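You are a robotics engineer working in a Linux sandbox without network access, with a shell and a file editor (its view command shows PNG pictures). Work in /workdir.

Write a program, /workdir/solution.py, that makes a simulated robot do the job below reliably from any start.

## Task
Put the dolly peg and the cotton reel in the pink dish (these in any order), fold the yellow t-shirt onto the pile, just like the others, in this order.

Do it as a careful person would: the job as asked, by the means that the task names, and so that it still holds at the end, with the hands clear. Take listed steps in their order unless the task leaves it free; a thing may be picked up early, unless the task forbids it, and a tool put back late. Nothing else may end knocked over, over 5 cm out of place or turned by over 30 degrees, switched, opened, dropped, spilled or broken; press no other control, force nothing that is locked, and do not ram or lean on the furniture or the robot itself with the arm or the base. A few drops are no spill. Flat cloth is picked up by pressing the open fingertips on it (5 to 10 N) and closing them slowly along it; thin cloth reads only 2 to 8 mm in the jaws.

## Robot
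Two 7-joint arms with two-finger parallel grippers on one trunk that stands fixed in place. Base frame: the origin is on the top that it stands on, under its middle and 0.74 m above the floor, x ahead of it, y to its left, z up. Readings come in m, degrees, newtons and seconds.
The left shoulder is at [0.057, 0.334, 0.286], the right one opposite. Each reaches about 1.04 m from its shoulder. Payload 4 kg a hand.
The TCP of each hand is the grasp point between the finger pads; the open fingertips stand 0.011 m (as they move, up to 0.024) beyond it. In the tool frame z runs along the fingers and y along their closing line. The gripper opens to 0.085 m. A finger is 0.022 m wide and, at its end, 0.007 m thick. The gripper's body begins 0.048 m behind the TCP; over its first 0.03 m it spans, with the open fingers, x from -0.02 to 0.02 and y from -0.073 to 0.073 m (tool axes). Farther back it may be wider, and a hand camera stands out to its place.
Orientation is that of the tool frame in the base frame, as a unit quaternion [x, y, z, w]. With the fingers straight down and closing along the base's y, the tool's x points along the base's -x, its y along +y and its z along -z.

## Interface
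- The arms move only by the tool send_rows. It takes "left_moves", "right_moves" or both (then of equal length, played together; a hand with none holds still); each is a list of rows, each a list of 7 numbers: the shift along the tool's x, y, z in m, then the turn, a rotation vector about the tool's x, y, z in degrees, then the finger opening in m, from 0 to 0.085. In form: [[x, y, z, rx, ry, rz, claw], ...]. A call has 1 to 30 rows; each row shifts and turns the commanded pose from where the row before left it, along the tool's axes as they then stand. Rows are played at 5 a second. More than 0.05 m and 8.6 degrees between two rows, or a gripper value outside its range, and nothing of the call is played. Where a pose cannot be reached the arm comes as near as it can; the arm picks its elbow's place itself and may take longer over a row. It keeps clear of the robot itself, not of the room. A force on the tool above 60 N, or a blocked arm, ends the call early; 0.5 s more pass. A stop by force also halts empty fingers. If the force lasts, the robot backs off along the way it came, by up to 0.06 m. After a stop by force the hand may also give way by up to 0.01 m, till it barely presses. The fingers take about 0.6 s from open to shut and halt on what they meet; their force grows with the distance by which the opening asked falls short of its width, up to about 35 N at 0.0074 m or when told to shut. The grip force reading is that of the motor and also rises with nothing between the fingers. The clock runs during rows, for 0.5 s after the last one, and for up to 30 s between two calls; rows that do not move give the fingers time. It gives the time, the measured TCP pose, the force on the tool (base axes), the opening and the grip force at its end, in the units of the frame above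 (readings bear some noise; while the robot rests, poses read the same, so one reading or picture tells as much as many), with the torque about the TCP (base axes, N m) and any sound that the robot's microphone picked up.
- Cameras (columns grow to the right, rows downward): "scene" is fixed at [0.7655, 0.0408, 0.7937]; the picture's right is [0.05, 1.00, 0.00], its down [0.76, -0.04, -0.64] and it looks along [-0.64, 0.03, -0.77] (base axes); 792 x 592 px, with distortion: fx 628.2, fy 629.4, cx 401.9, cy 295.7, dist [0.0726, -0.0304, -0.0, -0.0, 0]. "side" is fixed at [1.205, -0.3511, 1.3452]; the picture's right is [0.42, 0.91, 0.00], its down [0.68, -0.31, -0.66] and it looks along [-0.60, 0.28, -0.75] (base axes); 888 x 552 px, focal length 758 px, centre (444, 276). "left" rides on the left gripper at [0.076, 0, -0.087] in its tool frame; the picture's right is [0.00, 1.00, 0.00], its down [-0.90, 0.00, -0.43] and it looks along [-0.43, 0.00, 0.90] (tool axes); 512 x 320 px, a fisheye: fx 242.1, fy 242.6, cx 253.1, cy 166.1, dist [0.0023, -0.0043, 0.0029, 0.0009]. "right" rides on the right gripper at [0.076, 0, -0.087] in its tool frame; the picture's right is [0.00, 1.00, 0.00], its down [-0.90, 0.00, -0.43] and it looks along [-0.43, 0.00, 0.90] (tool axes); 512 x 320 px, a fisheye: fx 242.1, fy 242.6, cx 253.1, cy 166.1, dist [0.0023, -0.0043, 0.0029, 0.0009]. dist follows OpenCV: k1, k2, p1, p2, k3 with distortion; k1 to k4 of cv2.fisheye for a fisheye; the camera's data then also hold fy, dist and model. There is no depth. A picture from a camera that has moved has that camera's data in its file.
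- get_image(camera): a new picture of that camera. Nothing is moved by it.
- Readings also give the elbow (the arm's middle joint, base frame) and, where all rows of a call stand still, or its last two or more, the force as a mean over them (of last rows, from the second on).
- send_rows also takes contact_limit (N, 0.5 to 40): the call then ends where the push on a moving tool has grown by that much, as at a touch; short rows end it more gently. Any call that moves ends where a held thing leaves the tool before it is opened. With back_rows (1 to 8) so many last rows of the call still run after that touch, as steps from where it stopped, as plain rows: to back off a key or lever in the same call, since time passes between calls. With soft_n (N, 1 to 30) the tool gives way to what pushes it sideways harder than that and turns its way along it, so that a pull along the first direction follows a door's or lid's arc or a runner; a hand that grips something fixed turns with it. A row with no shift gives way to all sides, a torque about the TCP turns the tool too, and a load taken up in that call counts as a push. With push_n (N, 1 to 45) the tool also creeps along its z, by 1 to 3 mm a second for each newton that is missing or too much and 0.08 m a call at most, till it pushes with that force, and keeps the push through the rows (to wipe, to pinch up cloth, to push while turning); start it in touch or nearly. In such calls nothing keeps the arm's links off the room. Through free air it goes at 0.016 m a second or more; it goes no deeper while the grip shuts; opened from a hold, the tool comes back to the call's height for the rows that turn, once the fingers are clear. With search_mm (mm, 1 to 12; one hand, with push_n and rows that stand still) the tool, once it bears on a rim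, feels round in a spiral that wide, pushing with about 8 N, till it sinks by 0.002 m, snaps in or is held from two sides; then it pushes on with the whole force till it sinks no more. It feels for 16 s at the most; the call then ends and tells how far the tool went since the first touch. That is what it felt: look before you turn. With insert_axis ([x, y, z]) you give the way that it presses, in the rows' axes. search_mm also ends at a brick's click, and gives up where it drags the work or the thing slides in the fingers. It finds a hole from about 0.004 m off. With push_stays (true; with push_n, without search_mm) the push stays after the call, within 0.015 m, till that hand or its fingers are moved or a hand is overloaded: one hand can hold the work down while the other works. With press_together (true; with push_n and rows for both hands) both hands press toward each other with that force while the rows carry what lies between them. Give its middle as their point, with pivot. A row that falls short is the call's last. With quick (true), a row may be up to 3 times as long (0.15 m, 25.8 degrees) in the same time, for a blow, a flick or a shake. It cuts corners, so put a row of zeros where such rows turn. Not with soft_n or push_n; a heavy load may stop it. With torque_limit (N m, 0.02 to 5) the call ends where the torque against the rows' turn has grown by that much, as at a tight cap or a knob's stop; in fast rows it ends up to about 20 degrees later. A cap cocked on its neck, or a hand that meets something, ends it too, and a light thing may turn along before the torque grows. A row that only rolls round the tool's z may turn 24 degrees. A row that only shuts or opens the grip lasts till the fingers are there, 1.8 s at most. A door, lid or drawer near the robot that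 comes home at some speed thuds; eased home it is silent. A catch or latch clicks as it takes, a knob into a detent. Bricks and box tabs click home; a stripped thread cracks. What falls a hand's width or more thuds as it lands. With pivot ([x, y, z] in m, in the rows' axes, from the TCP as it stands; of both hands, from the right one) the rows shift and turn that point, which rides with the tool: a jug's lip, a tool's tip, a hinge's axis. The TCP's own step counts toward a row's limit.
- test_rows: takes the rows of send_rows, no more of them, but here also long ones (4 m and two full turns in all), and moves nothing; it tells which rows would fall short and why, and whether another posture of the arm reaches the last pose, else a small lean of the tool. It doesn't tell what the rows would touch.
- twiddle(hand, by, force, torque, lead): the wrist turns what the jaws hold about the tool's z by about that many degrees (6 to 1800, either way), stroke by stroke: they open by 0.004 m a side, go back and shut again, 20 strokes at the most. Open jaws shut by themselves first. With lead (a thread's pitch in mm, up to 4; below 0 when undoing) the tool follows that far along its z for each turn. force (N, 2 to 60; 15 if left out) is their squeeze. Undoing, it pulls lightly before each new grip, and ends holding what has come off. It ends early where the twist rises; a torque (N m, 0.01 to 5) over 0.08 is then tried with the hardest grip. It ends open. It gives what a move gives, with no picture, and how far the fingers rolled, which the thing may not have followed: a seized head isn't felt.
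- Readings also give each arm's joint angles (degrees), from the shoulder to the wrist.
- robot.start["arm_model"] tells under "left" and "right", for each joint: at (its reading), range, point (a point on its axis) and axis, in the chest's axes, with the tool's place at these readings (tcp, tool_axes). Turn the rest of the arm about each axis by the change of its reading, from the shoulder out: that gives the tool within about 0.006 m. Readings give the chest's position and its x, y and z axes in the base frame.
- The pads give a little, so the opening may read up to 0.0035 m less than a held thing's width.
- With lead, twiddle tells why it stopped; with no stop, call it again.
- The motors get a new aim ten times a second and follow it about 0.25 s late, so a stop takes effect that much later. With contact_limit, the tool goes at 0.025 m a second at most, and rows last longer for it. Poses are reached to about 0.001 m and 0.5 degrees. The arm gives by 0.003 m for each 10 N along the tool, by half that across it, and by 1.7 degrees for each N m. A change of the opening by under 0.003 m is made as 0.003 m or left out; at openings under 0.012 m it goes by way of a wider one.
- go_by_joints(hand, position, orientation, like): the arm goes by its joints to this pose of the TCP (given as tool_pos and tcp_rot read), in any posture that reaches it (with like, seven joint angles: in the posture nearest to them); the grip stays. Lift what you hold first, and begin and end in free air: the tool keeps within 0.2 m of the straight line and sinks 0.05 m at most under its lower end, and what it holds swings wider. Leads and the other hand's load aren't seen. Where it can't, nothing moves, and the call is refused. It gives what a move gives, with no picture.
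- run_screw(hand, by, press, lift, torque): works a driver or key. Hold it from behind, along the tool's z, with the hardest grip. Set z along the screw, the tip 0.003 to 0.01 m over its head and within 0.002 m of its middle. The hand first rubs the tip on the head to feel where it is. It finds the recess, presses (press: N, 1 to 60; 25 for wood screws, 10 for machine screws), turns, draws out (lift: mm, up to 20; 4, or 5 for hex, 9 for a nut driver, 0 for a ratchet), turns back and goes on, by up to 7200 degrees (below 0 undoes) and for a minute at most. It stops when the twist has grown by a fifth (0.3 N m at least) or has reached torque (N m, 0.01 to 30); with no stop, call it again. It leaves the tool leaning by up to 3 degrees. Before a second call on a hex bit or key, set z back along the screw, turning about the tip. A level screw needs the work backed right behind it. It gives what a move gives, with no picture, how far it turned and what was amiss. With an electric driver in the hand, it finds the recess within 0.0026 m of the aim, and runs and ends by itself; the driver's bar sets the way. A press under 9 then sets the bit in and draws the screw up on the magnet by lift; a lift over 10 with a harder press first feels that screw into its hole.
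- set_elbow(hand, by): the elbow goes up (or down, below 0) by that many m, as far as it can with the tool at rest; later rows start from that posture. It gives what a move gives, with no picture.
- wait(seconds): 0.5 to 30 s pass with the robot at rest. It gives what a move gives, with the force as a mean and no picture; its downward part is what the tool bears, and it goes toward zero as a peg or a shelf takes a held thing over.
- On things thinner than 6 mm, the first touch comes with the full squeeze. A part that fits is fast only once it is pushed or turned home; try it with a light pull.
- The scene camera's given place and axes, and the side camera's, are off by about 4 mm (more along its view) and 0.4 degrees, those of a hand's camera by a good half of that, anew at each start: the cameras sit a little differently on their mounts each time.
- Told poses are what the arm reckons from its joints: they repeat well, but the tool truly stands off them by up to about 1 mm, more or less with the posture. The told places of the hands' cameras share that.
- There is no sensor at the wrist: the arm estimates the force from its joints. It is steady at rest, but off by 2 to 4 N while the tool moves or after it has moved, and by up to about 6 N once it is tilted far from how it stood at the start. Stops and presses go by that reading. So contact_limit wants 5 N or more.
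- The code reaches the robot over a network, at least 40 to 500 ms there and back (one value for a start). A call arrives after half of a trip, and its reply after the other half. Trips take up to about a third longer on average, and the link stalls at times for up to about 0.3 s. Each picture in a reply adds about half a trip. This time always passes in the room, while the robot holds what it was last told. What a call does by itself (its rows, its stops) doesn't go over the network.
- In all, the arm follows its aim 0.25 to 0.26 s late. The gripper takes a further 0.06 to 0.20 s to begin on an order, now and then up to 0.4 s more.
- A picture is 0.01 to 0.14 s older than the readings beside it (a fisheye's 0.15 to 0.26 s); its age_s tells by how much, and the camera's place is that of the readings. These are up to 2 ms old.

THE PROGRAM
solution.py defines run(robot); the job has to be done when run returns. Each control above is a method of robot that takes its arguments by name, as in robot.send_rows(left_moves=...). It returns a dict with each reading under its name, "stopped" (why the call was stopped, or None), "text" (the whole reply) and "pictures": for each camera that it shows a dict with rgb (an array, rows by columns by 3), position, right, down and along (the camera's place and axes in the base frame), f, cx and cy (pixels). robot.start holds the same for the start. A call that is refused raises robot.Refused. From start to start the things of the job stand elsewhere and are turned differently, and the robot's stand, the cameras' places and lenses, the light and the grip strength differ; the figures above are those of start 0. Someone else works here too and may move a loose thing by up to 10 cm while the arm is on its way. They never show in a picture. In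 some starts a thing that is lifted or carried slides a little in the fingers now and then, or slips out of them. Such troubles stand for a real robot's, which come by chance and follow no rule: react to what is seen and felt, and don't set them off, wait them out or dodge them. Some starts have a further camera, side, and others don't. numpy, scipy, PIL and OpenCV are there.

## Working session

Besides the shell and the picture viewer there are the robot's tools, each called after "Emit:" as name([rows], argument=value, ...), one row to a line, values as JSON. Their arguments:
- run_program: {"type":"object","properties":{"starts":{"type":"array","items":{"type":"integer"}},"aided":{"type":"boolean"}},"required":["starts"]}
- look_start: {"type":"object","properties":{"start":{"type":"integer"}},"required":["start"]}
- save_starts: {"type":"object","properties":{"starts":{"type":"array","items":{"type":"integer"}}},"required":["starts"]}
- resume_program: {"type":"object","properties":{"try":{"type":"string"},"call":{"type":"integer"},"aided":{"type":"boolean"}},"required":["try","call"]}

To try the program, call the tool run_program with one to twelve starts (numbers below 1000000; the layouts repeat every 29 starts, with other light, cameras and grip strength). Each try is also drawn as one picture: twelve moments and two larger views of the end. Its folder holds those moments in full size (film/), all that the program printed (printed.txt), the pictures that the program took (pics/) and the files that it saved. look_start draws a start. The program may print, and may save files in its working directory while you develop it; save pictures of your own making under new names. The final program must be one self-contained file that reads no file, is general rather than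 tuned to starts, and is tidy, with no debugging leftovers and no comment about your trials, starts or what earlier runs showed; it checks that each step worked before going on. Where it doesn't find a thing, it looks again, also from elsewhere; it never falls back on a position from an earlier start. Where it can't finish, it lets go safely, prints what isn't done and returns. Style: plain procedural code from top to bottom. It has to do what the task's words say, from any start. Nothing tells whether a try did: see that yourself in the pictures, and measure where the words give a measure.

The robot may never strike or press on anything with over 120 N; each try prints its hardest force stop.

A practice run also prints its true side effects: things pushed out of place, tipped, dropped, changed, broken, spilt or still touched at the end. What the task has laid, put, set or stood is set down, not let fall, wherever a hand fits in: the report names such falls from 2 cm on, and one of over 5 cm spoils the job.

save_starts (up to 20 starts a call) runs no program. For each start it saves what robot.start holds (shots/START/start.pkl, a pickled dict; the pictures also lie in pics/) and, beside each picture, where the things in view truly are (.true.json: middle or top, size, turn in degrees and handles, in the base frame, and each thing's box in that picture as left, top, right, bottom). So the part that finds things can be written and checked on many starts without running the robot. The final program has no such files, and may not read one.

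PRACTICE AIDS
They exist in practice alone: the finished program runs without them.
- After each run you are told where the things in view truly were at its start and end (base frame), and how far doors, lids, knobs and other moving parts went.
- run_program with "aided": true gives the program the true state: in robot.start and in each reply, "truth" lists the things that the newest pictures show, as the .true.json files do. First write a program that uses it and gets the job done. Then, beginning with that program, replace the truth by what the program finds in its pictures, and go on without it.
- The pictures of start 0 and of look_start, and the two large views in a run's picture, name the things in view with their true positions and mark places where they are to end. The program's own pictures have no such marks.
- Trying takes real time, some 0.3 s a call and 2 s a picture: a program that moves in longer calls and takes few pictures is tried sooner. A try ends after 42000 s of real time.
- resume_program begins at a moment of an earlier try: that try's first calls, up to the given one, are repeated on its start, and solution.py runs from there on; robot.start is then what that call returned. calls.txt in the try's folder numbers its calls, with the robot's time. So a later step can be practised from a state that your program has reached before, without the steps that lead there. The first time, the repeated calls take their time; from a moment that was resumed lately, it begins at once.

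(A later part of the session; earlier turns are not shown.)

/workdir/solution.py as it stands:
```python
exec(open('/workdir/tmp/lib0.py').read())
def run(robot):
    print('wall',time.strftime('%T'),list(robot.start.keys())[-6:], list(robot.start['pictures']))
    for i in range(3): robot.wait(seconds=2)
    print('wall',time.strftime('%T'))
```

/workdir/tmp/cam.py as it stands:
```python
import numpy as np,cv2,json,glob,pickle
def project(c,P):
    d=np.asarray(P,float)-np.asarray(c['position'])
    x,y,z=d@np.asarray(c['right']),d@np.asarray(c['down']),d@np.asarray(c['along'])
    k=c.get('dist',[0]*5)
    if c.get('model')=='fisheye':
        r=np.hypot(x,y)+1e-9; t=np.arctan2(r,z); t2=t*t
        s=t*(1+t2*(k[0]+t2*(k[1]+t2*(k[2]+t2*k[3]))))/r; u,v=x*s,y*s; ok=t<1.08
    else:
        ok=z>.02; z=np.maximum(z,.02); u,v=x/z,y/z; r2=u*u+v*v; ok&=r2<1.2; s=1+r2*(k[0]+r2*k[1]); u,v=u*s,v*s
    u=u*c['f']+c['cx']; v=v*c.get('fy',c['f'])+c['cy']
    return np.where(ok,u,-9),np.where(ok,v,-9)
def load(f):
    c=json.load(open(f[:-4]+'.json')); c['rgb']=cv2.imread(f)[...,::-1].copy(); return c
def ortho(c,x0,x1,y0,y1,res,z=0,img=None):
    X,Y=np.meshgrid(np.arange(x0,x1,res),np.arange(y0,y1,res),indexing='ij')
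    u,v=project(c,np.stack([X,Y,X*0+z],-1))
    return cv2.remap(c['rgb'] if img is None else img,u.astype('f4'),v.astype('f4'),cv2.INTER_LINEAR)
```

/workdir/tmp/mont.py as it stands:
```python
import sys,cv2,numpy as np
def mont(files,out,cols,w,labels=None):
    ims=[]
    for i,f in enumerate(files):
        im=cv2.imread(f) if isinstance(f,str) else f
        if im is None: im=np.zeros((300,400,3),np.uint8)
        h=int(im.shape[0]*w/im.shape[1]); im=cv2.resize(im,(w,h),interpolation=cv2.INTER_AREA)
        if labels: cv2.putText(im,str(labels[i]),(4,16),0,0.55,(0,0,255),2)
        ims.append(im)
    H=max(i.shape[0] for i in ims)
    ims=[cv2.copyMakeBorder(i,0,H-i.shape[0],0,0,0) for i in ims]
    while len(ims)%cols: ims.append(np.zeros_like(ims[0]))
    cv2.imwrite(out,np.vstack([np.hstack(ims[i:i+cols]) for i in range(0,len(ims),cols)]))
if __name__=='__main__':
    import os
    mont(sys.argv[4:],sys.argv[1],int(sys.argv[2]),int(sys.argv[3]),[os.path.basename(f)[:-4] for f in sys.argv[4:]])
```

View /workdir/tmp/a.png

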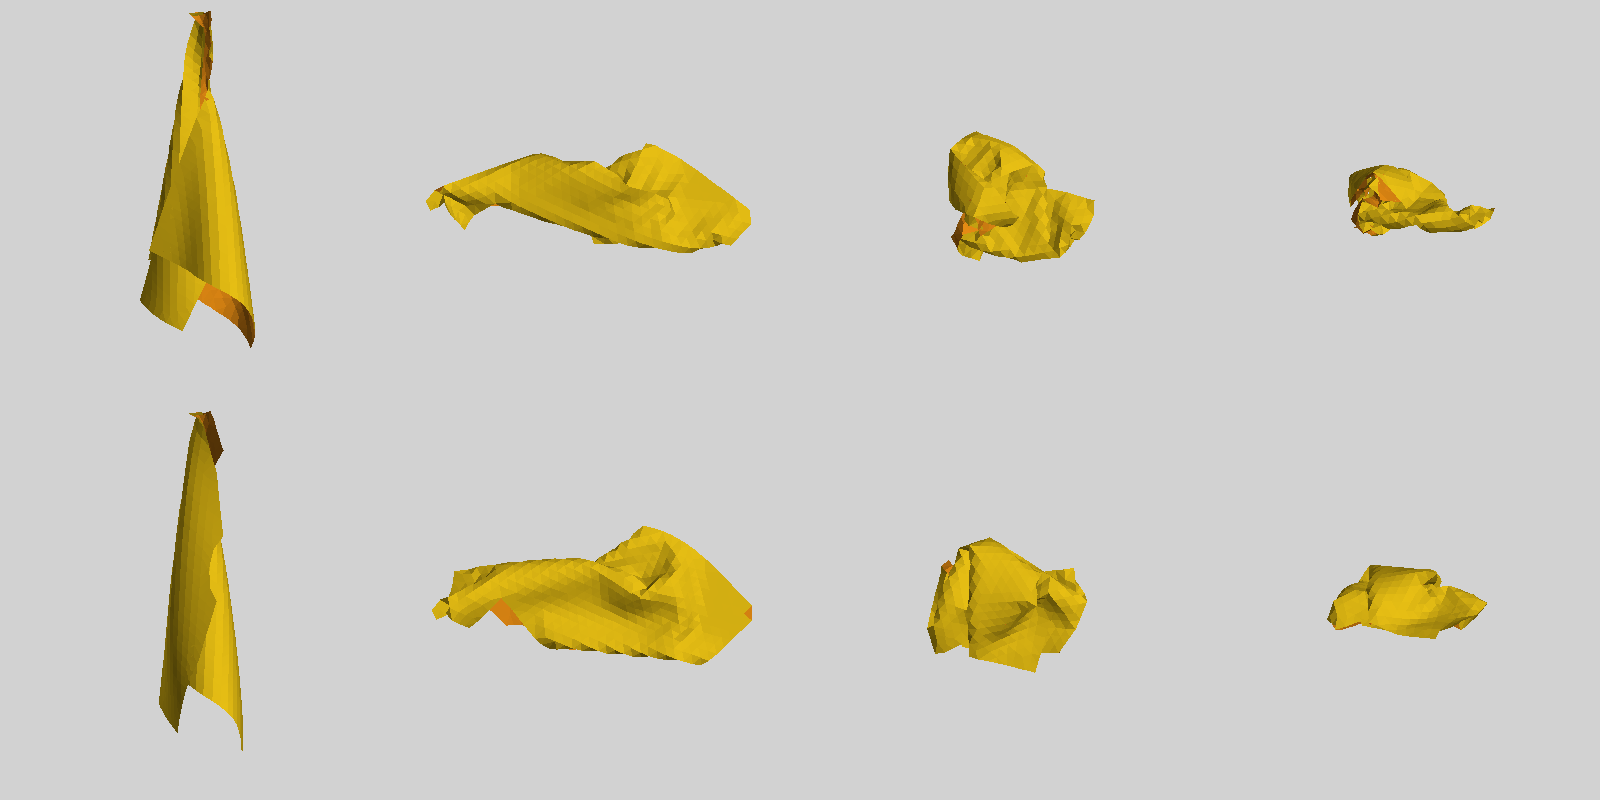

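```bash
cd /workdir; ls; ls tmp sim runs | head -150; cat tmp/lib0.py
```

```text
pics
runs
shots
sim
solution.py
start0
tmp
runs:
003_start13
004_start13
005_start1
005_start10
005_start11
005_start12
005_start2
005_start22
005_start24
005_start3
005_start5
005_start6
005_start8
005_start9
006_start100
006_start129
006_start13
006_start158
006_start187
006_start216
006_start245
006_start274
006_start42
006_start71
007_start2
008_start8

sim:
cloth.py
jit.py
t1.py

tmp:
a.png
b.png
cam.py
lib0.py
mont.py
t.py
import time, numpy as np, cv2
from scipy.spatial.transform import Rotation as Rot, Slerp
np.set_printoptions(precision=3,suppress=True,linewidth=200)
HANDS=('left','right')
S={}
def note(r):
    if 'left_tool_pos' in r: S['r']=r
    return r
def pose(h):
    r=S['r']; return np.array(r[h+'_tool_pos'],float), Rot.from_quat(r[h+'_tcp_rot'])
DOWN=Rot.from_quat([0,1,0,0])
def down(yaw=0,pitch=0,roll=0):
    # yaw about base z, pitch about tool y (positive: fingers toward tool +x), roll about tool x
    return Rot.from_euler('z',yaw,degrees=True)*DOWN*Rot.from_euler('y',pitch,degrees=True)*Rot.from_euler('x',roll,degrees=True)
def rows_from(p,R,path):
    rows=[]
    for q,Q,g in path:
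        rows.append([*map(float,R.inv().apply(q-p)),*map(float,np.degrees((R.inv()*Q).as_rotvec())),float(np.clip(g,0,.085))])
        p,R=q,Q
    return rows
def play(robot,paths,**kw):
    n=len(next(iter(paths.values())))
    for i in range(0,n,30):
        a={h+'_moves':rows_from(*pose(h),paths[h][i:i+30]) for h in paths}
        r=note(robot.send_rows(**a,**kw))
        if r['stopped']: print('STOP',r['stopped']); break
    for h in paths: S['g'][h]=paths[h][-1][2]
    return r
def move(robot,step=.04,turn=7,n=1,**kw):
    T={h:kw.pop(h) for h in HANDS if h in kw}
    for h,(q,Q,g) in T.items():
        p,R=pose(h); q=p if q is None else np.array(q,float); Q=R if Q is None else Q; g=S['g'][h] if g is None else g
        T[h]=(p,R,q,Q,g)
        n=max(n,int(np.ceil(np.linalg.norm(q-p)/step)),int(np.ceil(np.degrees((R.inv()*Q).magnitude())/turn)))
    paths={h:[(p+(q-p)*k/n,R*Rot.from_rotvec((R.inv()*Q).as_rotvec()*k/n),g) for k in range(1,n+1)] for h,(p,R,q,Q,g) in T.items()}
    return play(robot,paths,**kw)
def init(robot):
    note(robot.start); S['g']={h:(robot.start[h+'_opening'] if robot.start[h+'_opening']>0.012 else 0) for h in HANDS}; S['t0']=time.time()
def shirt(r=None):
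    r=r or S['r']
    for t in r.get('truth',[]) if isinstance(r.get('truth'),list) else r.get('truth',{}).get('things',[]):
        if 'yellow' in t['name']: return t
def say(tag):
    r=S['r']
    print(tag,'t=%.1f real=%.0f'%(r['time'],time.time()-S['t0']),*[f"{h[0]}: p{r[h+'_tool_pos']} F{r[h+'_force']} o{r[h+'_opening']} g{r[h+'_finger_force']}" for h in HANDS],flush=True)
def ori(head,pitch=0,roll=0): return down(head+180,pitch,roll)
def rodr(a,t):
    K=np.array([[0,-a[2],a[1]],[a[2],0,-a[0]],[-a[1],a[0],0]]); return np.eye(3)+np.sin(t)*K+(1-np.cos(t))*K@K
def load_model(st):
    S['m']={}
    for h in HANDS:
        m=st['arm_model'][h]; c=np.array(st['chest position'])
        A=np.array(m['axis'],float); A/=np.linalg.norm(A,axis=1)[:,None]
        S['m'][h]=dict(P=np.array(m['point'])+c,A=A,t=np.array(m['tcp'])+c,X=np.array(m['tool_axes']).T,at=np.radians(m['at']),lim=np.radians(m['range']))
def fk(h,q):
    m=S['m'][h]; R=np.eye(3); d=np.zeros(3); P=[];A=[]
    for j in range(7):
        p=R@m['P'][j]+d; a=R@m['A'][j]; P.append(p);A.append(a)
        Q=rodr(a,q[j]-m['at'][j]); R=Q@R; d=Q@(d-p)+p
    return R@m['t']+d,R@m['X'],np.array(P),np.array(A)
def ik(h,p,R,q0=None,it=60):
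    m=S['m'][h]; R=R.as_matrix(); p=np.array(p,float)
    if q0 is None:
        b=m['P'][0]; w=p-.31*R[:,2]; az=np.arctan2(w[1]-b[1],w[0]-b[0]); sg=np.sign(m['A'][0][2])
        rel=(np.arctan2(R[1,0],R[0,0])-az+np.pi)%(2*np.pi)-np.pi
        q0=np.array([sg*az,.5,0,1.5,0,1.15,sg*rel])
    q=np.array(q0,float)
    for i in range(it):
        t,X,P,A=fk(h,q); e=np.r_[p-t,.3*Rot.from_matrix(R@X.T).as_rotvec()]
        J=np.r_[np.cross(A,t-P).T,.3*A.T]; Ji=J.T@np.linalg.inv(J@J.T+1e-4*np.eye(6))
        dq=Ji@e+(np.eye(7)-Ji@J)@(-.3*q*np.array([0,0,1,0,.3,0,0]))
        q=np.clip(q+dq*min(1,.4/max(abs(dq).max(),1e-9)),m['lim'][:,0]+.02,m['lim'][:,1]-.02)
        if np.abs(dq).max()<1e-3: break
    return q,np.linalg.norm(e)
def jump(robot,h,p,R):
    q,e=ik(h,p,R); print('ik',h,np.degrees(q).round(),round(e,4))
    r=note(robot.go_by_joints(hand=h,position=[float(x) for x in p],orientation=[float(x) for x in R.as_quat()],like=[float(x) for x in np.degrees(q)]))
    print('  got',r[h+'_joint angles'],r['stopped'])
    return r
def extra(r):
    for l in r['text'].split('\n'):
        if not l.startswith(('time','left_','right_','chest')): print('    #',l)
def tell(r=None):
    t=shirt(r); print('   shirt',{k:t[k] for k in ('centre','own_corners','neck','lies_open','top_z')} if t else None)
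exec(open('/workdir/tmp/cam.py').read())
import os
BASE={'left':np.array([.06,.33]),'right':np.array([.06,-.33])}
def azim(h,p): d=np.array(p[:2])-BASE[h]; return np.degrees(np.arctan2(d[1],d[0]))
def planar(r,z,t):
    t=np.radians(t); wr=r-.31*np.sin(t); wz=z+.31*np.cos(t)-.286; d=np.hypot(wr,wz)
    c=(d*d-.4208**2-.3143**2)/(2*.4208*.3143); q4=np.arccos(np.clip(c,-1,1))
    q2=np.arctan2(wr,wz)-np.arctan2(.3143*np.sin(q4),.4208+.3143*np.cos(q4))
    return np.degrees(q2),np.degrees(q4),np.degrees(np.pi-t-q2-q4),wr
def tilt(h,p):
    r=np.linalg.norm(np.array(p[:2])-BASE[h]); t=np.arange(-45,100,.5)
    q2,q4,q6,wr=planar(r,p[2],t); bad=np.maximum(q4-136,0)+np.maximum(22-q4,0)+np.maximum(abs(q6)-106,0)+300*np.maximum(.13-wr,0)
    return t[np.argmin(bad*50+abs(t))]
def aim(h,p,head):
    a=np.radians(azim(h,p)); return Rot.from_rotvec(np.radians(tilt(h,p))*np.array([np.sin(a),-np.cos(a),0]))*ori(head)
def heading(h):
    p,R=pose(h); z=R.apply([0,0,1]); ax=np.cross(z,[0,0,-1]); s=np.linalg.norm(ax)
    x=(Rot.from_rotvec(ax/max(s,1e-9)*np.arctan2(s,-z[2]))*R).apply([1,0,0]); a=azim(h,p)
    return a+(np.degrees(np.arctan2(x[1],x[0]))-a+180)%360-180
def best_head(h,p,head): a=azim(h,p); return a+(head-a+90)%180-90
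def go(robot,step=.04,**kw):
    # each hand: list of (position, heading or None, opening or None)
    W={h:kw.pop(h) for h in HANDS if h in kw}; cur={}; paths={h:[] for h in W}
    for h in W:
        p,R=pose(h); hd=heading(h); cur[h]=(p,hd,S['g'][h],aim(h,p,hd).inv()*R)
    last={h:pose(h) for h in W}
    for i in range(len(next(iter(W.values())))):
        def at(h,s):
            p,hd,g,off=cur[h]; q,hq,gq=W[h][i]; q=p if q is None else np.array(q,float); hq=hd if hq is None else hq
            x=p+(q-p)*s; return x,aim(h,x,hd+(hq-hd)*s)*Rot.from_rotvec(off.as_rotvec()*(1-s)),g if gq is None else gq,hd+(hq-hd)*s
        ss=np.linspace(0,1,25); fine={h:[at(h,s) for s in ss] for h in W}
        cost=np.r_[0,np.cumsum([max(max(np.linalg.norm(f[k+1][0]-f[k][0])/step,np.degrees((f[k][1].inv()*f[k+1][1]).magnitude())/7.5) for f in fine.values())+1e-6 for k in range(24)])]
        n=int(np.ceil(cost[-1]))
        for h in W:
            sl=Slerp(ss,Rot.concatenate([f[1] for f in fine[h]]))
            for s in np.interp(np.arange(1,n+1)/n*cost[-1],cost,ss):
                x,_,g,hd=at(h,s); paths[h].append((x,sl(min(s,1)),g))
            cur[h]=(x,hd,g,Rot.identity())
    r=play(robot,paths,**kw)
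    for k in r:
        if 'reach' in k: print('   #',k,r[k])
    return r
def yellow(rgb):
    hsv=cv2.cvtColor(rgb,cv2.COLOR_RGB2HSV); return ((hsv[...,0]>=19)&(hsv[...,0]<=36)&(hsv[...,1]>150)&(hsv[...,2]>35)).astype('u1')*255
def snap(robot,c,tag=''):
    r=robot.get_image(camera=c); p=r['pictures'][c]; S['truth']=r.get('truth'); S['n']=S.get('n',0)+1
    cv2.imwrite('v%02d_%s_%s.png'%(S['n'],tag,c),p['rgb'][...,::-1]); json.dump({k:(v.tolist() if hasattr(v,'tolist') else v) for k,v in p.items() if k!='rgb'},open('v%02d_%s_%s.json'%(S['n'],tag,c),'w'))
    return p
def table_points(c,z=.004):
    m=ortho(c,0,.7,-.7,.7,.002,z,yellow(c['rgb']))>127
    m=cv2.morphologyEx(m.astype('u1'),cv2.MORPH_OPEN,np.ones((3,3))); n,l,st,_=cv2.connectedComponentsWithStats(m)
    return np.argwhere(l==1+np.argmax(st[1:,4]))*.002+[0,-.7]
def pinch(robot,h,p,head,w=.04,F=8,top=.02):
    go(robot,**{h:[([p[0],p[1],top+.09],head,w),([p[0],p[1],top+.024],head,w)]}); say('over')
    note(robot.send_rows(**{h+'_moves':[[0]*6+[w]]*5},push_n=F)); say('push')
    r=note(robot.send_rows(**{h+'_moves':[[0]*6+[float(g)] for g in (.75*w,.5*w,0)]},push_n=F)); S['g'][h]=0; say('shut'); extra(r)
def thing(n,r=None): return next(t for t in (r or S['r'])['truth'] if t['name']==n)
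```

View /workdir/start0/pics/000_scene.png

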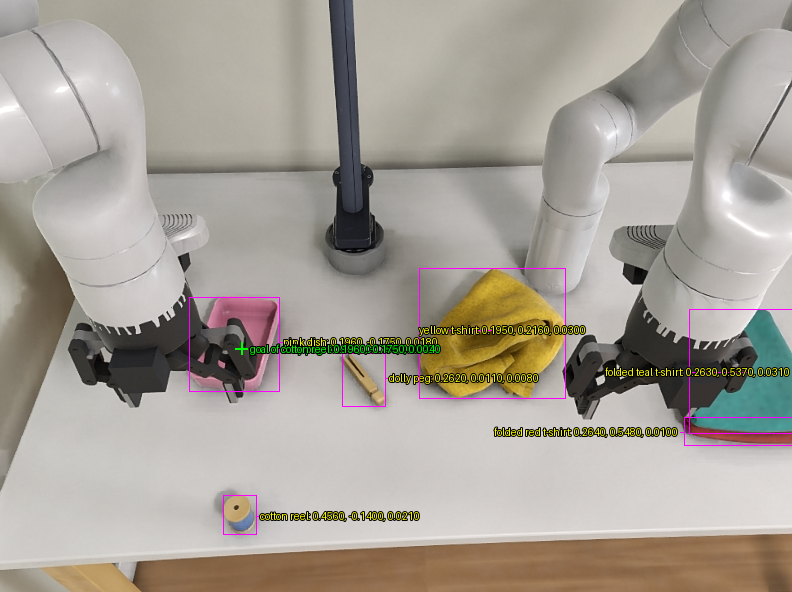

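```bash
cd /workdir; ls runs/006_start42 runs/006_start42/film; cat runs/006_start42/printed.txt | cut -c1-260 | head -80; cat runs/006_start42/calls.txt | cut -c1-200 | head -60
```

```text
runs/006_start42:
calls.txt
film
film.png
pics
printed.txt
solution.py
v01_hang_side.json
v01_hang_side.png
v02_hang_scene.json
v02_hang_scene.png
v03_laid_left.json
v03_laid_left.png
v04_laid_scene.json
v04_laid_scene.png
v05_diag_side.json
v05_diag_side.png
v06_diag_scene.json
v06_diag_scene.png
v07_laid2_side.json
v07_laid2_side.png
v08_laid2_scene.json
v08_laid2_scene.png

runs/006_start42/film:
00_0s.png
01_13s.png
02_29s.png
03_36s.png
04_42s.png
05_52s.png
06_57s.png
07_64s.png
08_64s.png
09_72s.png
10_81s.png
11_81s.png
variant 1
ik left [19. 11. -0. 95.  0. 74.  0.] 0.0
  got [20.4, 11.1, 1.0, 95.4, -0.2, 73.4, 0.7] None
ik right [  5.   7.  -0. 110.   0.  63.  -5.] 0.0
  got [2.0, 7.2, -3.2, 110.1, 0.4, 62.8, -5.2] None
dolly peg t=25.2 real=71 l: p[0.4204, 0.2002, 0.2997] F[0.5, -0.1, 1.1] o0.0851 g0.0 r: p[0.3556, -0.1632, 0.0265] F[-0.6, 0.9, 0.6] o0.0152 g21.7
put t=32.0 real=103 l: p[0.4205, 0.2002, 0.2996] F[0.3, 0.0, 1.0] o0.0851 g0.2 r: p[0.2127, -0.3696, 0.1499] F[-1.2, 0.4, -0.8] o0.0304 g0.0
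cotton reel t=36.0 real=114 l: p[0.4204, 0.2002, 0.2997] F[0.4, -0.1, 0.9] o0.0851 g0.1 r: p[0.3759, -0.3558, 0.0325] F[-0.2, 0.5, -0.1] o0.0 g16.6
put t=41.7 real=132 l: p[0.4204, 0.2002, 0.2997] F[-0.3, -0.2, 0.9] o0.0851 g0.1 r: p[0.2383, -0.4106, 0.1498] F[-2.1, 0.1, 1.5] o0.0455 g0.2
over t=45.3 real=154 l: p[0.4204, 0.2001, 0.2997] F[-0.3, -0.1, 1.0] o0.0851 g0.1 r: p[0.2829, -0.0118, 0.0607] F[-1.0, -0.1, -0.6] o0.0405 g0.1
push t=47.0 real=235 l: p[0.4204, 0.2002, 0.2997] F[-0.3, 0.0, 1.1] o0.0851 g0.1 r: p[0.2829, -0.0122, 0.0467] F[-1.0, 0.2, 0.1] o0.0405 g0.7
shut t=52.4 real=578 l: p[0.4204, 0.2002, 0.2997] F[-0.4, -0.1, 0.8] o0.0851 g0.0 r: p[0.2824, -0.0115, 0.0334] F[-2.3, 0.0, 8.0] o0.0048 g21.9
    # right joints allow a turn about the tool's z of: [270.0, -210.0]
hang t=57.5 real=832 l: p[0.4993, 0.45, 0.3003] F[-1.4, -0.1, 0.1] o0.0851 g0.0 r: p[0.3774, 0.0862, 0.6777] F[0.0, -0.3, -0.7] o0.0044 g21.6
   shirt {'centre': [0.398, 0.12, 0.498], 'own_corners': [[0.442, 0.178, 0.322], [0.447, 0.167, 0.457], [0.402, 0.102, 0.667], [0.352, 0.159, 0.304]], 'neck': [0.392, 0.043, 0.479], 'lies_open': 0.11, 'top_z': 0.687}
laid t=63.5 real=1091 l: p[0.3808, 0.1383, 0.2498] F[2.0, 0.1, 0.6] o0.0851 g0.0 r: p[0.3633, -0.2603, 0.1186] F[-0.8, -0.3, -0.6] o0.0044 g21.5
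   shirt {'centre': [0.348, -0.114, 0.03], 'own_corners': [[0.329, 0.078, 0.015], [0.484, -0.081, 0.003], [0.384, -0.263, 0.092], [0.298, 0.011, 0.002]], 'neck': [0.335, -0.137, 0.002], 'lies_open': 0.35, 'top_z': 0.113}
tip [0.328 0.07 ] [-0.093  0.996]
over t=67.5 real=1254 l: p[0.3299, 0.0488, 0.039] F[0.5, 1.0, 0.2] o0.0396 g0.0 r: p[0.3633, -0.2599, 0.1187] F[-0.8, 0.0, -0.5] o0.0044 g21.8
push t=69.3 real=1346 l: p[0.3303, 0.0491, 0.027] F[0.2, 0.4, 2.6] o0.04 g0.4 r: p[0.3633, -0.2599, 0.1187] F[-0.7, 0.0, -0.5] o0.0044 g21.9
shut t=71.9 real=1495 l: p[0.3309, 0.0483, 0.0268] F[-0.3, 0.4, 8.3] o0.0039 g13.4 r: p[0.3633, -0.2599, 0.1187] F[-0.7, -0.1, -0.5] o0.0044 g21.6
    # left joints allow a turn about the tool's z of: [200.0, -280.0]
spread t=75.7 real=1734 l: p[0.4204, 0.0775, 0.4764] F[0.0, -0.1, -0.6] o0.0037 g22.2 r: p[0.4206, -0.2369, 0.4802] F[-0.5, 0.5, -1.6] o0.0044 g21.7
   shirt {'centre': [0.428, -0.116, 0.358], 'own_corners': [[0.399, 0.1, 0.458], [0.475, -0.088, 0.265], [0.442, -0.24, 0.454], [0.424, -0.032, 0.162]], 'neck': [0.406, -0.248, 0.277], 'lies_open': 0.18, 'top_z': 0.474}
laid2 t=80.2 real=2066 l: p[0.1997, 0.0781, 0.1] F[2.1, 1.7, 2.1] o0.0037 g21.8 r: p[0.2418, -0.2375, 0.0986] F[-0.8, -0.1, -1.4] o0.0044 g21.6
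   shirt {'centre': [0.288, -0.117, 0.026], 'own_corners': [[0.182, 0.104, 0.085], [0.396, -0.08, 0.012], [0.26, -0.243, 0.075], [0.458, -0.025, 0.001]], 'neck': [0.335, -0.233, 0.001], 'lies_open': 0.44, 'top_z': 0.093}
1 3.1 s send_rows
2 13.0 s go_by_joints
3 20.7 s go_by_joints
4 23.8 s send_rows
5 25.2 s send_rows
6 29.4 s send_rows
7 30.6 s send_rows
8 32.0 s send_rows
9 34.4 s send_rows
10 36.0 s send_rows
11 38.7 s send_rows
12 40.2 s send_rows
13 41.7 s send_rows
14 45.3 s send_rows
15 47.0 s send_rows
16 52.4 s send_rows
17 57.5 s send_rows
18 57.8 s get_image
19 58.2 s get_image
20 63.5 s send_rows
21 63.8 s get_image
22 64.3 s get_image
23 67.5 s send_rows
24 69.3 s send_rows
25 71.9 s send_rows
26 75.7 s send_rows
27 75.9 s get_image
28 76.4 s get_image
29 80.2 s send_rows
30 80.5 s get_image
31 80.9 s get_image
```

```bash
cd /workdir; python - <<'E'
import sys,glob
sys.path.insert(0,'tmp')
from mont import mont
fs=[];ls=[]
for s in (13,42,71,158):
    f=sorted(glob.glob(f'runs/006_start{s}/v*.png')); print(s,[x.split('/')[-1] for x in f])
E
```

```text
13 ['v01_hang_side.png', 'v02_hang_scene.png', 'v03_laid_left.png', 'v04_laid_scene.png', 'v05_diag_side.png', 'v06_diag_scene.png', 'v07_laid2_side.png', 'v08_laid2_scene.png']
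42 ['v01_hang_side.png', 'v02_hang_scene.png', 'v03_laid_left.png', 'v04_laid_scene.png', 'v05_diag_side.png', 'v06_diag_scene.png', 'v07_laid2_side.png', 'v08_laid2_scene.png']
71 ['v01_hang_side.png', 'v02_hang_scene.png', 'v03_laid_left.png', 'v04_laid_scene.png', 'v05_diag_side.png', 'v06_diag_scene.png', 'v07_laid2_side.png', 'v08_laid2_scene.png']
158 ['v01_hang_side.png', 'v02_hang_scene.png', 'v03_laid_left.png', 'v04_laid_scene.png', 'v05_diag_side.png', 'v06_diag_scene.png', 'v07_laid2_side.png', 'v08_laid2_scene.png']
```

```bash
cd /workdir; python - <<'E'
import sys,glob
sys.path.insert(0,'tmp')
from mont import mont
fs=[];ls=[]
for s in (13,42,100):
    for n in ('v01_hang_side','v04_laid_scene','v05_diag_side','v08_laid2_scene'):
        fs.append(f'runs/006_start{s}/{n}.png');ls.append(f'{s} {n}')
mont(fs,'tmp/a.png',4,480,ls)
E
```

```text
(no output)
```

View /workdir/tmp/a.png

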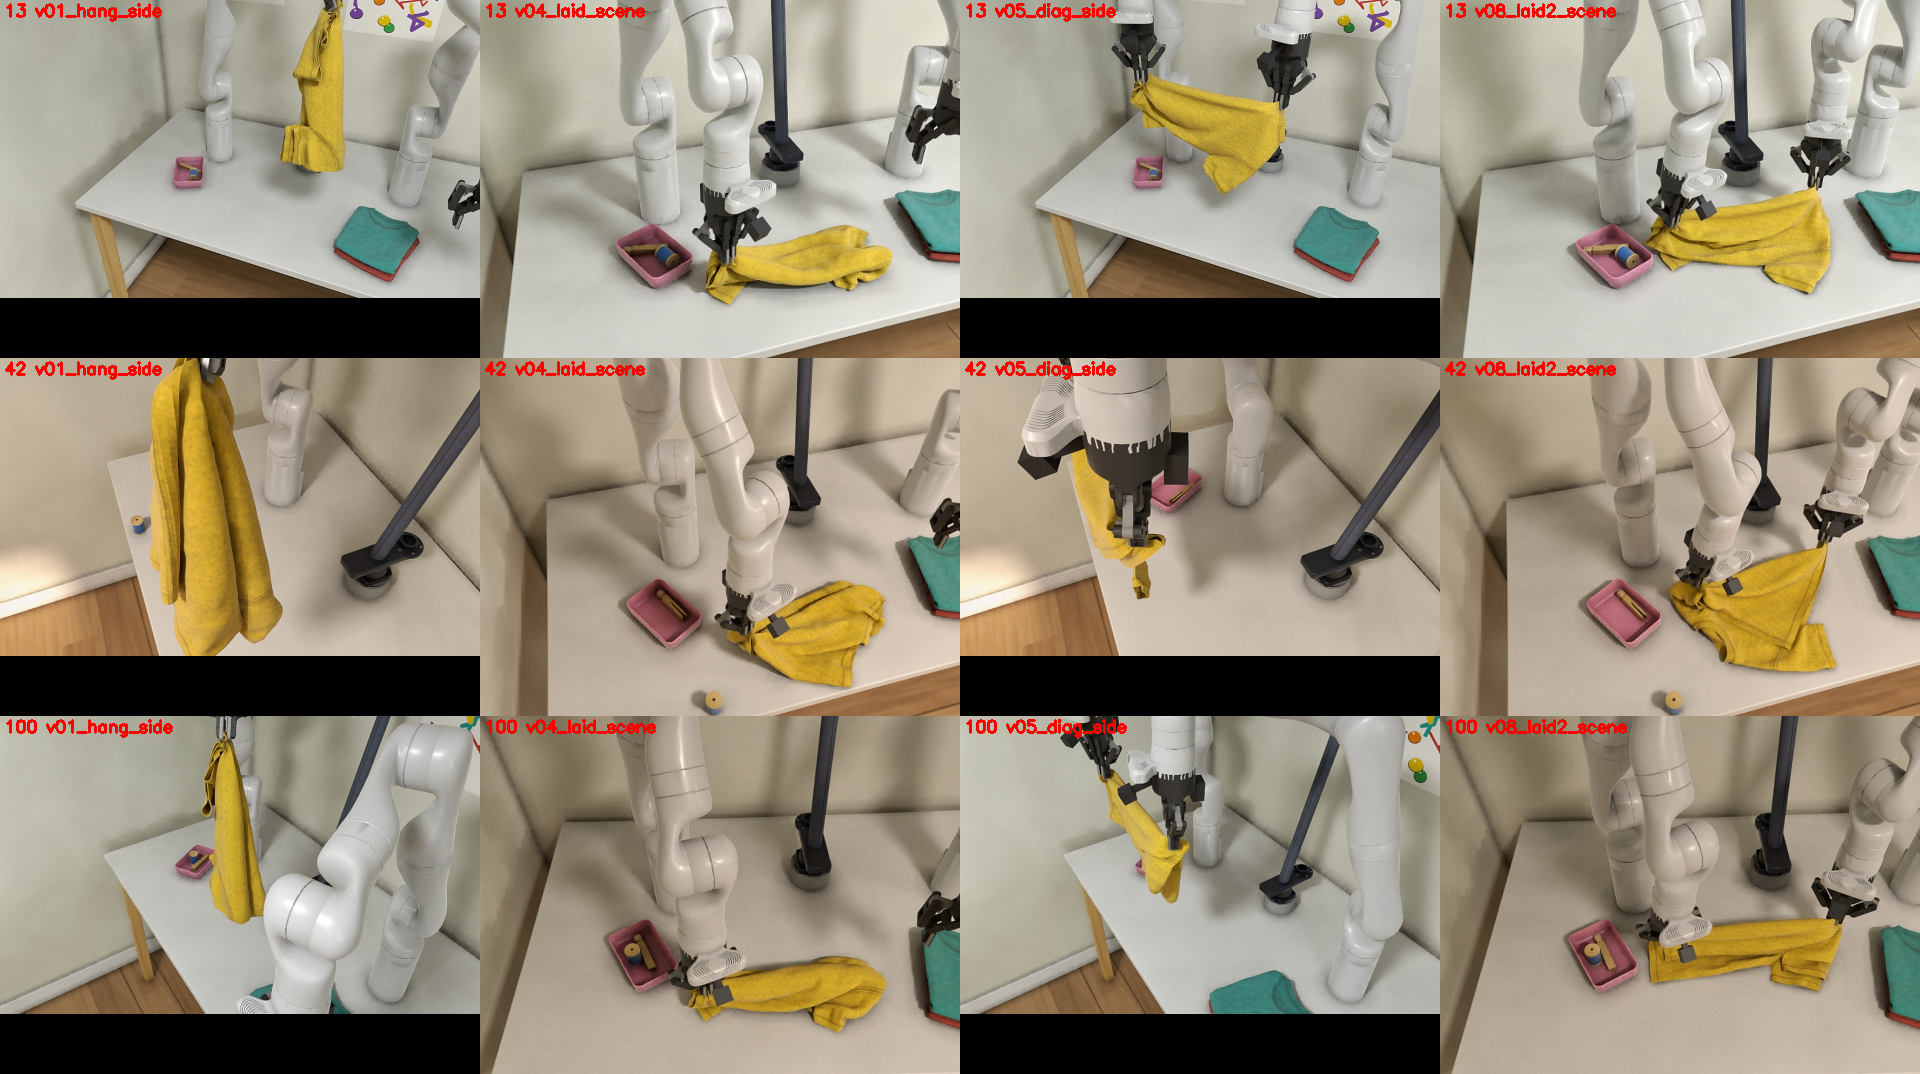

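```bash
cd /workdir; ls shots/0 shots/0/pics; python - <<'E'
import json,glob,numpy as np
print(open(glob.glob('shots/0/pics/*scene*.true.json')[0]).read()[:1500])
E
cat runs/006_start42/solution.py | head -60
```

```text
shots/0:
pics
start.pkl

shots/0/pics:
000_left.json
000_left.png
000_left.true.json
000_right.json
000_right.png
000_right.true.json
000_scene.json
000_scene.png
000_scene.true.json
000_side.json
000_side.png
000_side.true.json
{"time_s": 0.0, "things": [{"name": "dolly peg", "centre": [0.262, 0.011, 0.008], "size": [0.096, 0.016, 0.016], "yaw": -147.0, "tilt": 0, "foot_top_z": [0.0, 0.016], "box": [342, 353, 385, 406]}, {"name": "dolly dish", "top": [0.196, -0.175, 0.004], "size": [0.086, 0.136], "yaw": 81.0}, {"name": "cotton reel", "centre": [0.456, -0.14, 0.021], "size": [0.032, 0.032, 0.042], "yaw": 151.0, "tilt": 0, "foot_top_z": [0.0, 0.042], "box": [223, 495, 256, 534]}, {"name": "yellow t-shirt", "centre": [0.195, 0.216, 0.03], "corners": [[0.096, 0.219, 0.05], [0.24, 0.095, 0.018], [0.299, 0.249, 0.002], [0.201, 0.315, 0.035]], "top_z": 0.078, "own_corners": [[0.231, 0.226, 0.002], [0.255, 0.173, 0.002], [0.25, 0.214, 0.023], [0.167, 0.197, 0.001]], "lies_open": 0.21, "neck": [0.203, 0.144, 0.003], "box": [419, 268, 565, 398]}, {"name": "pink dish", "centre": [0.196, -0.175, 0.018], "size": [0.1, 0.15, 0.035], "yaw": 81.0, "tilt": 0, "foot_top_z": [0.0, 0.035], "box": [189, 297, 279, 391]}, {"name": "folded teal t-shirt", "centre": [0.263, 0.537, 0.031], "size": [0.189, 0.229, 0.021], "yaw": 88.0, "tilt": 0, "foot_top_z": [0.021, 0.042], "box": [689, 309, 809, 433]}, {"name": "folded red t-shirt", "centre": [0.264, 0.548, 0.01], "size": [0.189, 0.229, 0.021], "yaw": 85.0, "tilt": 0, "foot_top_z": [-0.002, 0.022], "box": [684, 417, 809, 445]}]}
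exec(open('/workdir/tmp/lib0.py').read())
def run(robot):
    init(robot); load_model(robot.start); st=robot.start
    k=int(os.getcwd().split('start')[-1])//29
    print('variant',k)
    go(robot,left=[([.42,.2,.3],None,None)])
    jump(robot,'left',[.42,.2,.3],ori(-20)); jump(robot,'right',[.39,-.3,.25],ori(0))
    d=np.array(thing('pink dish',st)['centre'])
    for n,off in (('dolly peg',.025),('cotton reel',-.02)):
        t=thing(n,st); c=np.array(t['centre']); peg='peg' in n
        hd=best_head('right',c,t['yaw'] if peg else 0); z=.027 if peg else .034
        go(robot,right=[([c[0],c[1],.12],hd,.06),([c[0],c[1],z],hd,.06)]); go(robot,right=[(None,None,0)]); say(n)
        a=np.radians(121); q=d[:2]+(off*.8*np.array([np.cos(a),np.sin(a)]) if peg else off*np.array([np.cos(a),np.sin(a)]))
        hd=best_head('right',q,31)
        q=d[:2]+np.array([np.cos(a),np.sin(a)])*(.035 if peg else -.025)+(0 if not peg else 0)
        if peg: q=d[:2]+.022*np.array([np.cos(a),np.sin(a)]); hd=best_head('right',q,31); 
        go(robot,right=[([c[0],c[1],.1],None,0),([q[0],q[1],.1],hd,0),([q[0],q[1],z+.006],hd,0)]); go(robot,right=[(None,None,.03 if peg else .045)]); go(robot,right=[([q[0],q[1],.15],None,None)]); say('put')
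    t=thing('yellow t-shirt',st); c=np.array(t['centre'])
    p,top=[(t['corners'][2],.015),(t['own_corners'][2],.035),(t['corners'][1],.035),(t['corners'][2],.015)][k%4]
    p=np.array(p); u=(p-c)[:2]; u/=np.linalg.norm(u)
    if k%4==1: u=np.array([0,1.])
    w,F,across=[(.04,8,True),(.04,8,False),(.03,6,True)][k//4%3]
    def take(h,p,u,top=.015):
        q=p[:2]-u*(.022 if across else .012); a=np.degrees(np.arctan2(u[1],u[0]))
        pinch(robot,h,q,best_head(h,q,a if across else a+90),w,F,top)
    take('right',p,u,top)
    q=pose('right')[0]
    go(robot,right=[([q[0],q[1]-.03,.2],None,0),([.36,.0,.55],40,0),([.38,.08,.68],50,0)],left=[([.42,.3,.3],None,None)]*2+[([.5,.45,.3],0,None)]); say('hang'); tell()
    snap(robot,'side','hang'); snap(robot,'scene','hang')
    t=shirt(); low=min(c[2] for c in t['own_corners']); L=.68-low
    go(robot,right=[([.36,.09,L-.02],50,0),([.36,-.26,max(L-.42,.12)],20,0)],left=[(None,None,None),([.38,.14,.25],-20,.085)]); say('laid'); tell()
    P=table_points(snap(robot,'left','laid')); snap(robot,'scene','laid')
    tip=P[np.argmax(P[:,1])]; near=P[np.linalg.norm(P-tip,axis=1)<.04]; u=tip-near.mean(0); u/=np.linalg.norm(u); print('tip',tip,u)
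    take('left',tip,u)
    a=pose('left')[0]; D=L-.06
    go(robot,left=[([a[0],a[1],.15],None,0),([.42,D/2-.08,.48],-20,0)],right=[([.38,-.26,.3],None,0),([.42,-D/2-.08,.48],20,0)]); say('spread'); tell()
    snap(robot,'side','diag'); snap(robot,'scene','diag')
    go(robot,left=[([.46,D/2-.08,.33],-20,0),([.2,D/2-.08,.1],-30,0)],right=[([.46,-D/2-.08,.33],20,0),([.24,-D/2-.08,.1],20,0)]); say('laid2'); tell()
    snap(robot,'side','laid2'); snap(robot,'scene','laid2')
```

```bash
cd /workdir; cat > tmp/layouts.py <<'E'
import json,glob,numpy as np
def layout(s):
    D={}
    for f in glob.glob(f'/workdir/shots/{s}/pics/*.true.json'):
        for t in json.load(open(f))['things']: D.setdefault(t['name'],t)
    cls='B' if s in (2,4,8,15,16,25) else 'C' if s in (10,11) else 'A'
    D['table']={'A':(-.25,.47,-.45,.95),'B':(-.25,.47,-.95,.45),'C':(-.08,.64,-.45,.95)}[cls] if s!=13 else (-.2,.52,-.64,.76)
    D['cls']=cls
    return D
E
python - <<'E'
import sys;sys.path.insert(0,'/workdir/tmp')
from layouts import *
from mont import mont
import cv2
ims=[]
for s in range(29):
    D=layout(s);im=np.full((190,400,3),120,'u1')
    px=lambda p:(int(200+p[1]*200),int(55+p[0]*200))
    t=D['table'];cv2.rectangle(im,px((t[0],t[2])),px((t[1],t[3])),(235,235,235),-1)
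    for b in ((.06,.33),(.06,-.33),(-.03,0)): cv2.circle(im,px(b),10,(60,60,60),-1)
    o=[]
    for n,col in (('pink dish',(180,120,240)),('folded teal t-shirt',(150,150,0)),('dolly peg',(40,120,180)),('cotton reel',(200,60,0))):
        if n in D:
            t=D[n];a=np.radians(t['yaw']);u=np.array([np.cos(a),np.sin(a)]);v=np.array([-u[1],u[0]]);c=np.array(t['centre'][:2])
            cv2.fillConvexPoly(im,np.array([px(c+i*u*t['size'][0]/2+j*v*t['size'][1]/2) for i,j in((1,1),(1,-1),(-1,-1),(-1,1))]),col)
            if n[0] in 'pf':o+=[n[:6],c.round(2),t['yaw']]
    if 'yellow t-shirt' in D: cv2.circle(im,px(D['yellow t-shirt']['centre']),21,(0,200,230),-1);o+=[D['yellow t-shirt']['centre'][:2]]
    print(s,D['cls'],*o);ims.append(im)
mont(ims,'/workdir/tmp/a.png',5,400,list(range(29)))
E
```

```text
0 A pink d [ 0.2  -0.18] 81.0 folded [0.26 0.54] 88.0 [0.195, 0.216]
1 A pink d [ 0.24 -0.11] -123.0 [0.241, 0.323]
2 B pink d [ 0.12 -0.61] 77.0 folded [ 0.29 -0.  ] 121.0 [0.233, -0.248]
3 A [0.123, 0.164]
4 B pink d [ 0.16 -0.52] 106.0 folded [ 0.24 -0.03] 103.0 [0.274, -0.351]
5 A pink d [ 0.18 -0.19] 55.0 folded [0.29 0.52] 76.0 [0.16, 0.196]
6 A pink d [ 0.17 -0.02] 75.0 folded [0.26 0.54] 96.0 [0.229, 0.139]
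7 A pink d [ 0.23 -0.15] -23.0 folded [0.32 0.4 ] 83.0 [0.272, 0.126]
8 B pink d [ 0.32 -0.6 ] -79.0 folded [0.21 0.06] 73.0 [0.204, -0.147]
9 A pink d [ 0.25 -0.11] -176.0 folded [0.27 0.4 ] 106.0 [0.222, 0.185]
10 C pink d [0.2  0.56] -119.0 folded [ 0.22 -0.05] -92.0 [0.207, 0.194]
11 C pink d [0.23 0.67] -104.0 folded [0.23 0.04] -77.0 [0.244, 0.286]
12 A folded [0.26 0.6 ] 91.0 [0.261, 0.247]
13 A pink d [ 0.22 -0.39] 121.0 [0.234, 0.029]
14 A pink d [ 0.11 -0.12] 107.0 folded [0.2  0.54] 72.0 [0.213, 0.312]
15 B folded [0.23 0.11] 112.0 [0.253, -0.33]
16 B pink d [ 0.19 -0.57] 117.0 folded [ 0.24 -0.02] 103.0 [0.219, -0.254]
17 A pink d [ 0.22 -0.16] 136.0 folded [0.2  0.55] 100.0 [0.26, 0.284]
18 A pink d [ 0.16 -0.09] -174.0 [0.269, 0.243]
19 A pink d [ 0.15 -0.2 ] 74.0 [0.203, 0.141]
20 A pink d [ 0.14 -0.11] 114.0 folded [0.29 0.47] 102.0 [0.198, 0.226]
21 A pink d [ 0.21 -0.19] 173.0 [0.217, 0.256]
22 A pink d [0.37 0.  ] -108.0 [0.264, 0.256]
23 A pink d [ 0.12 -0.18] 83.0 folded [0.2  0.54] 57.0 [0.244, 0.278]
24 A pink d [ 0.23 -0.06] 26.0 folded [0.23 0.48] 92.0 [0.235, 0.241]
25 B pink d [ 0.24 -0.59] -33.0 [0.224, -0.249]
26 A pink d [ 0.22 -0.07] -50.0 [0.159, 0.19]
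27 A pink d [ 0.21 -0.11] 129.0 folded [0.28 0.6 ] 63.0 [0.219, 0.295]
28 A [0.257, 0.232]
```

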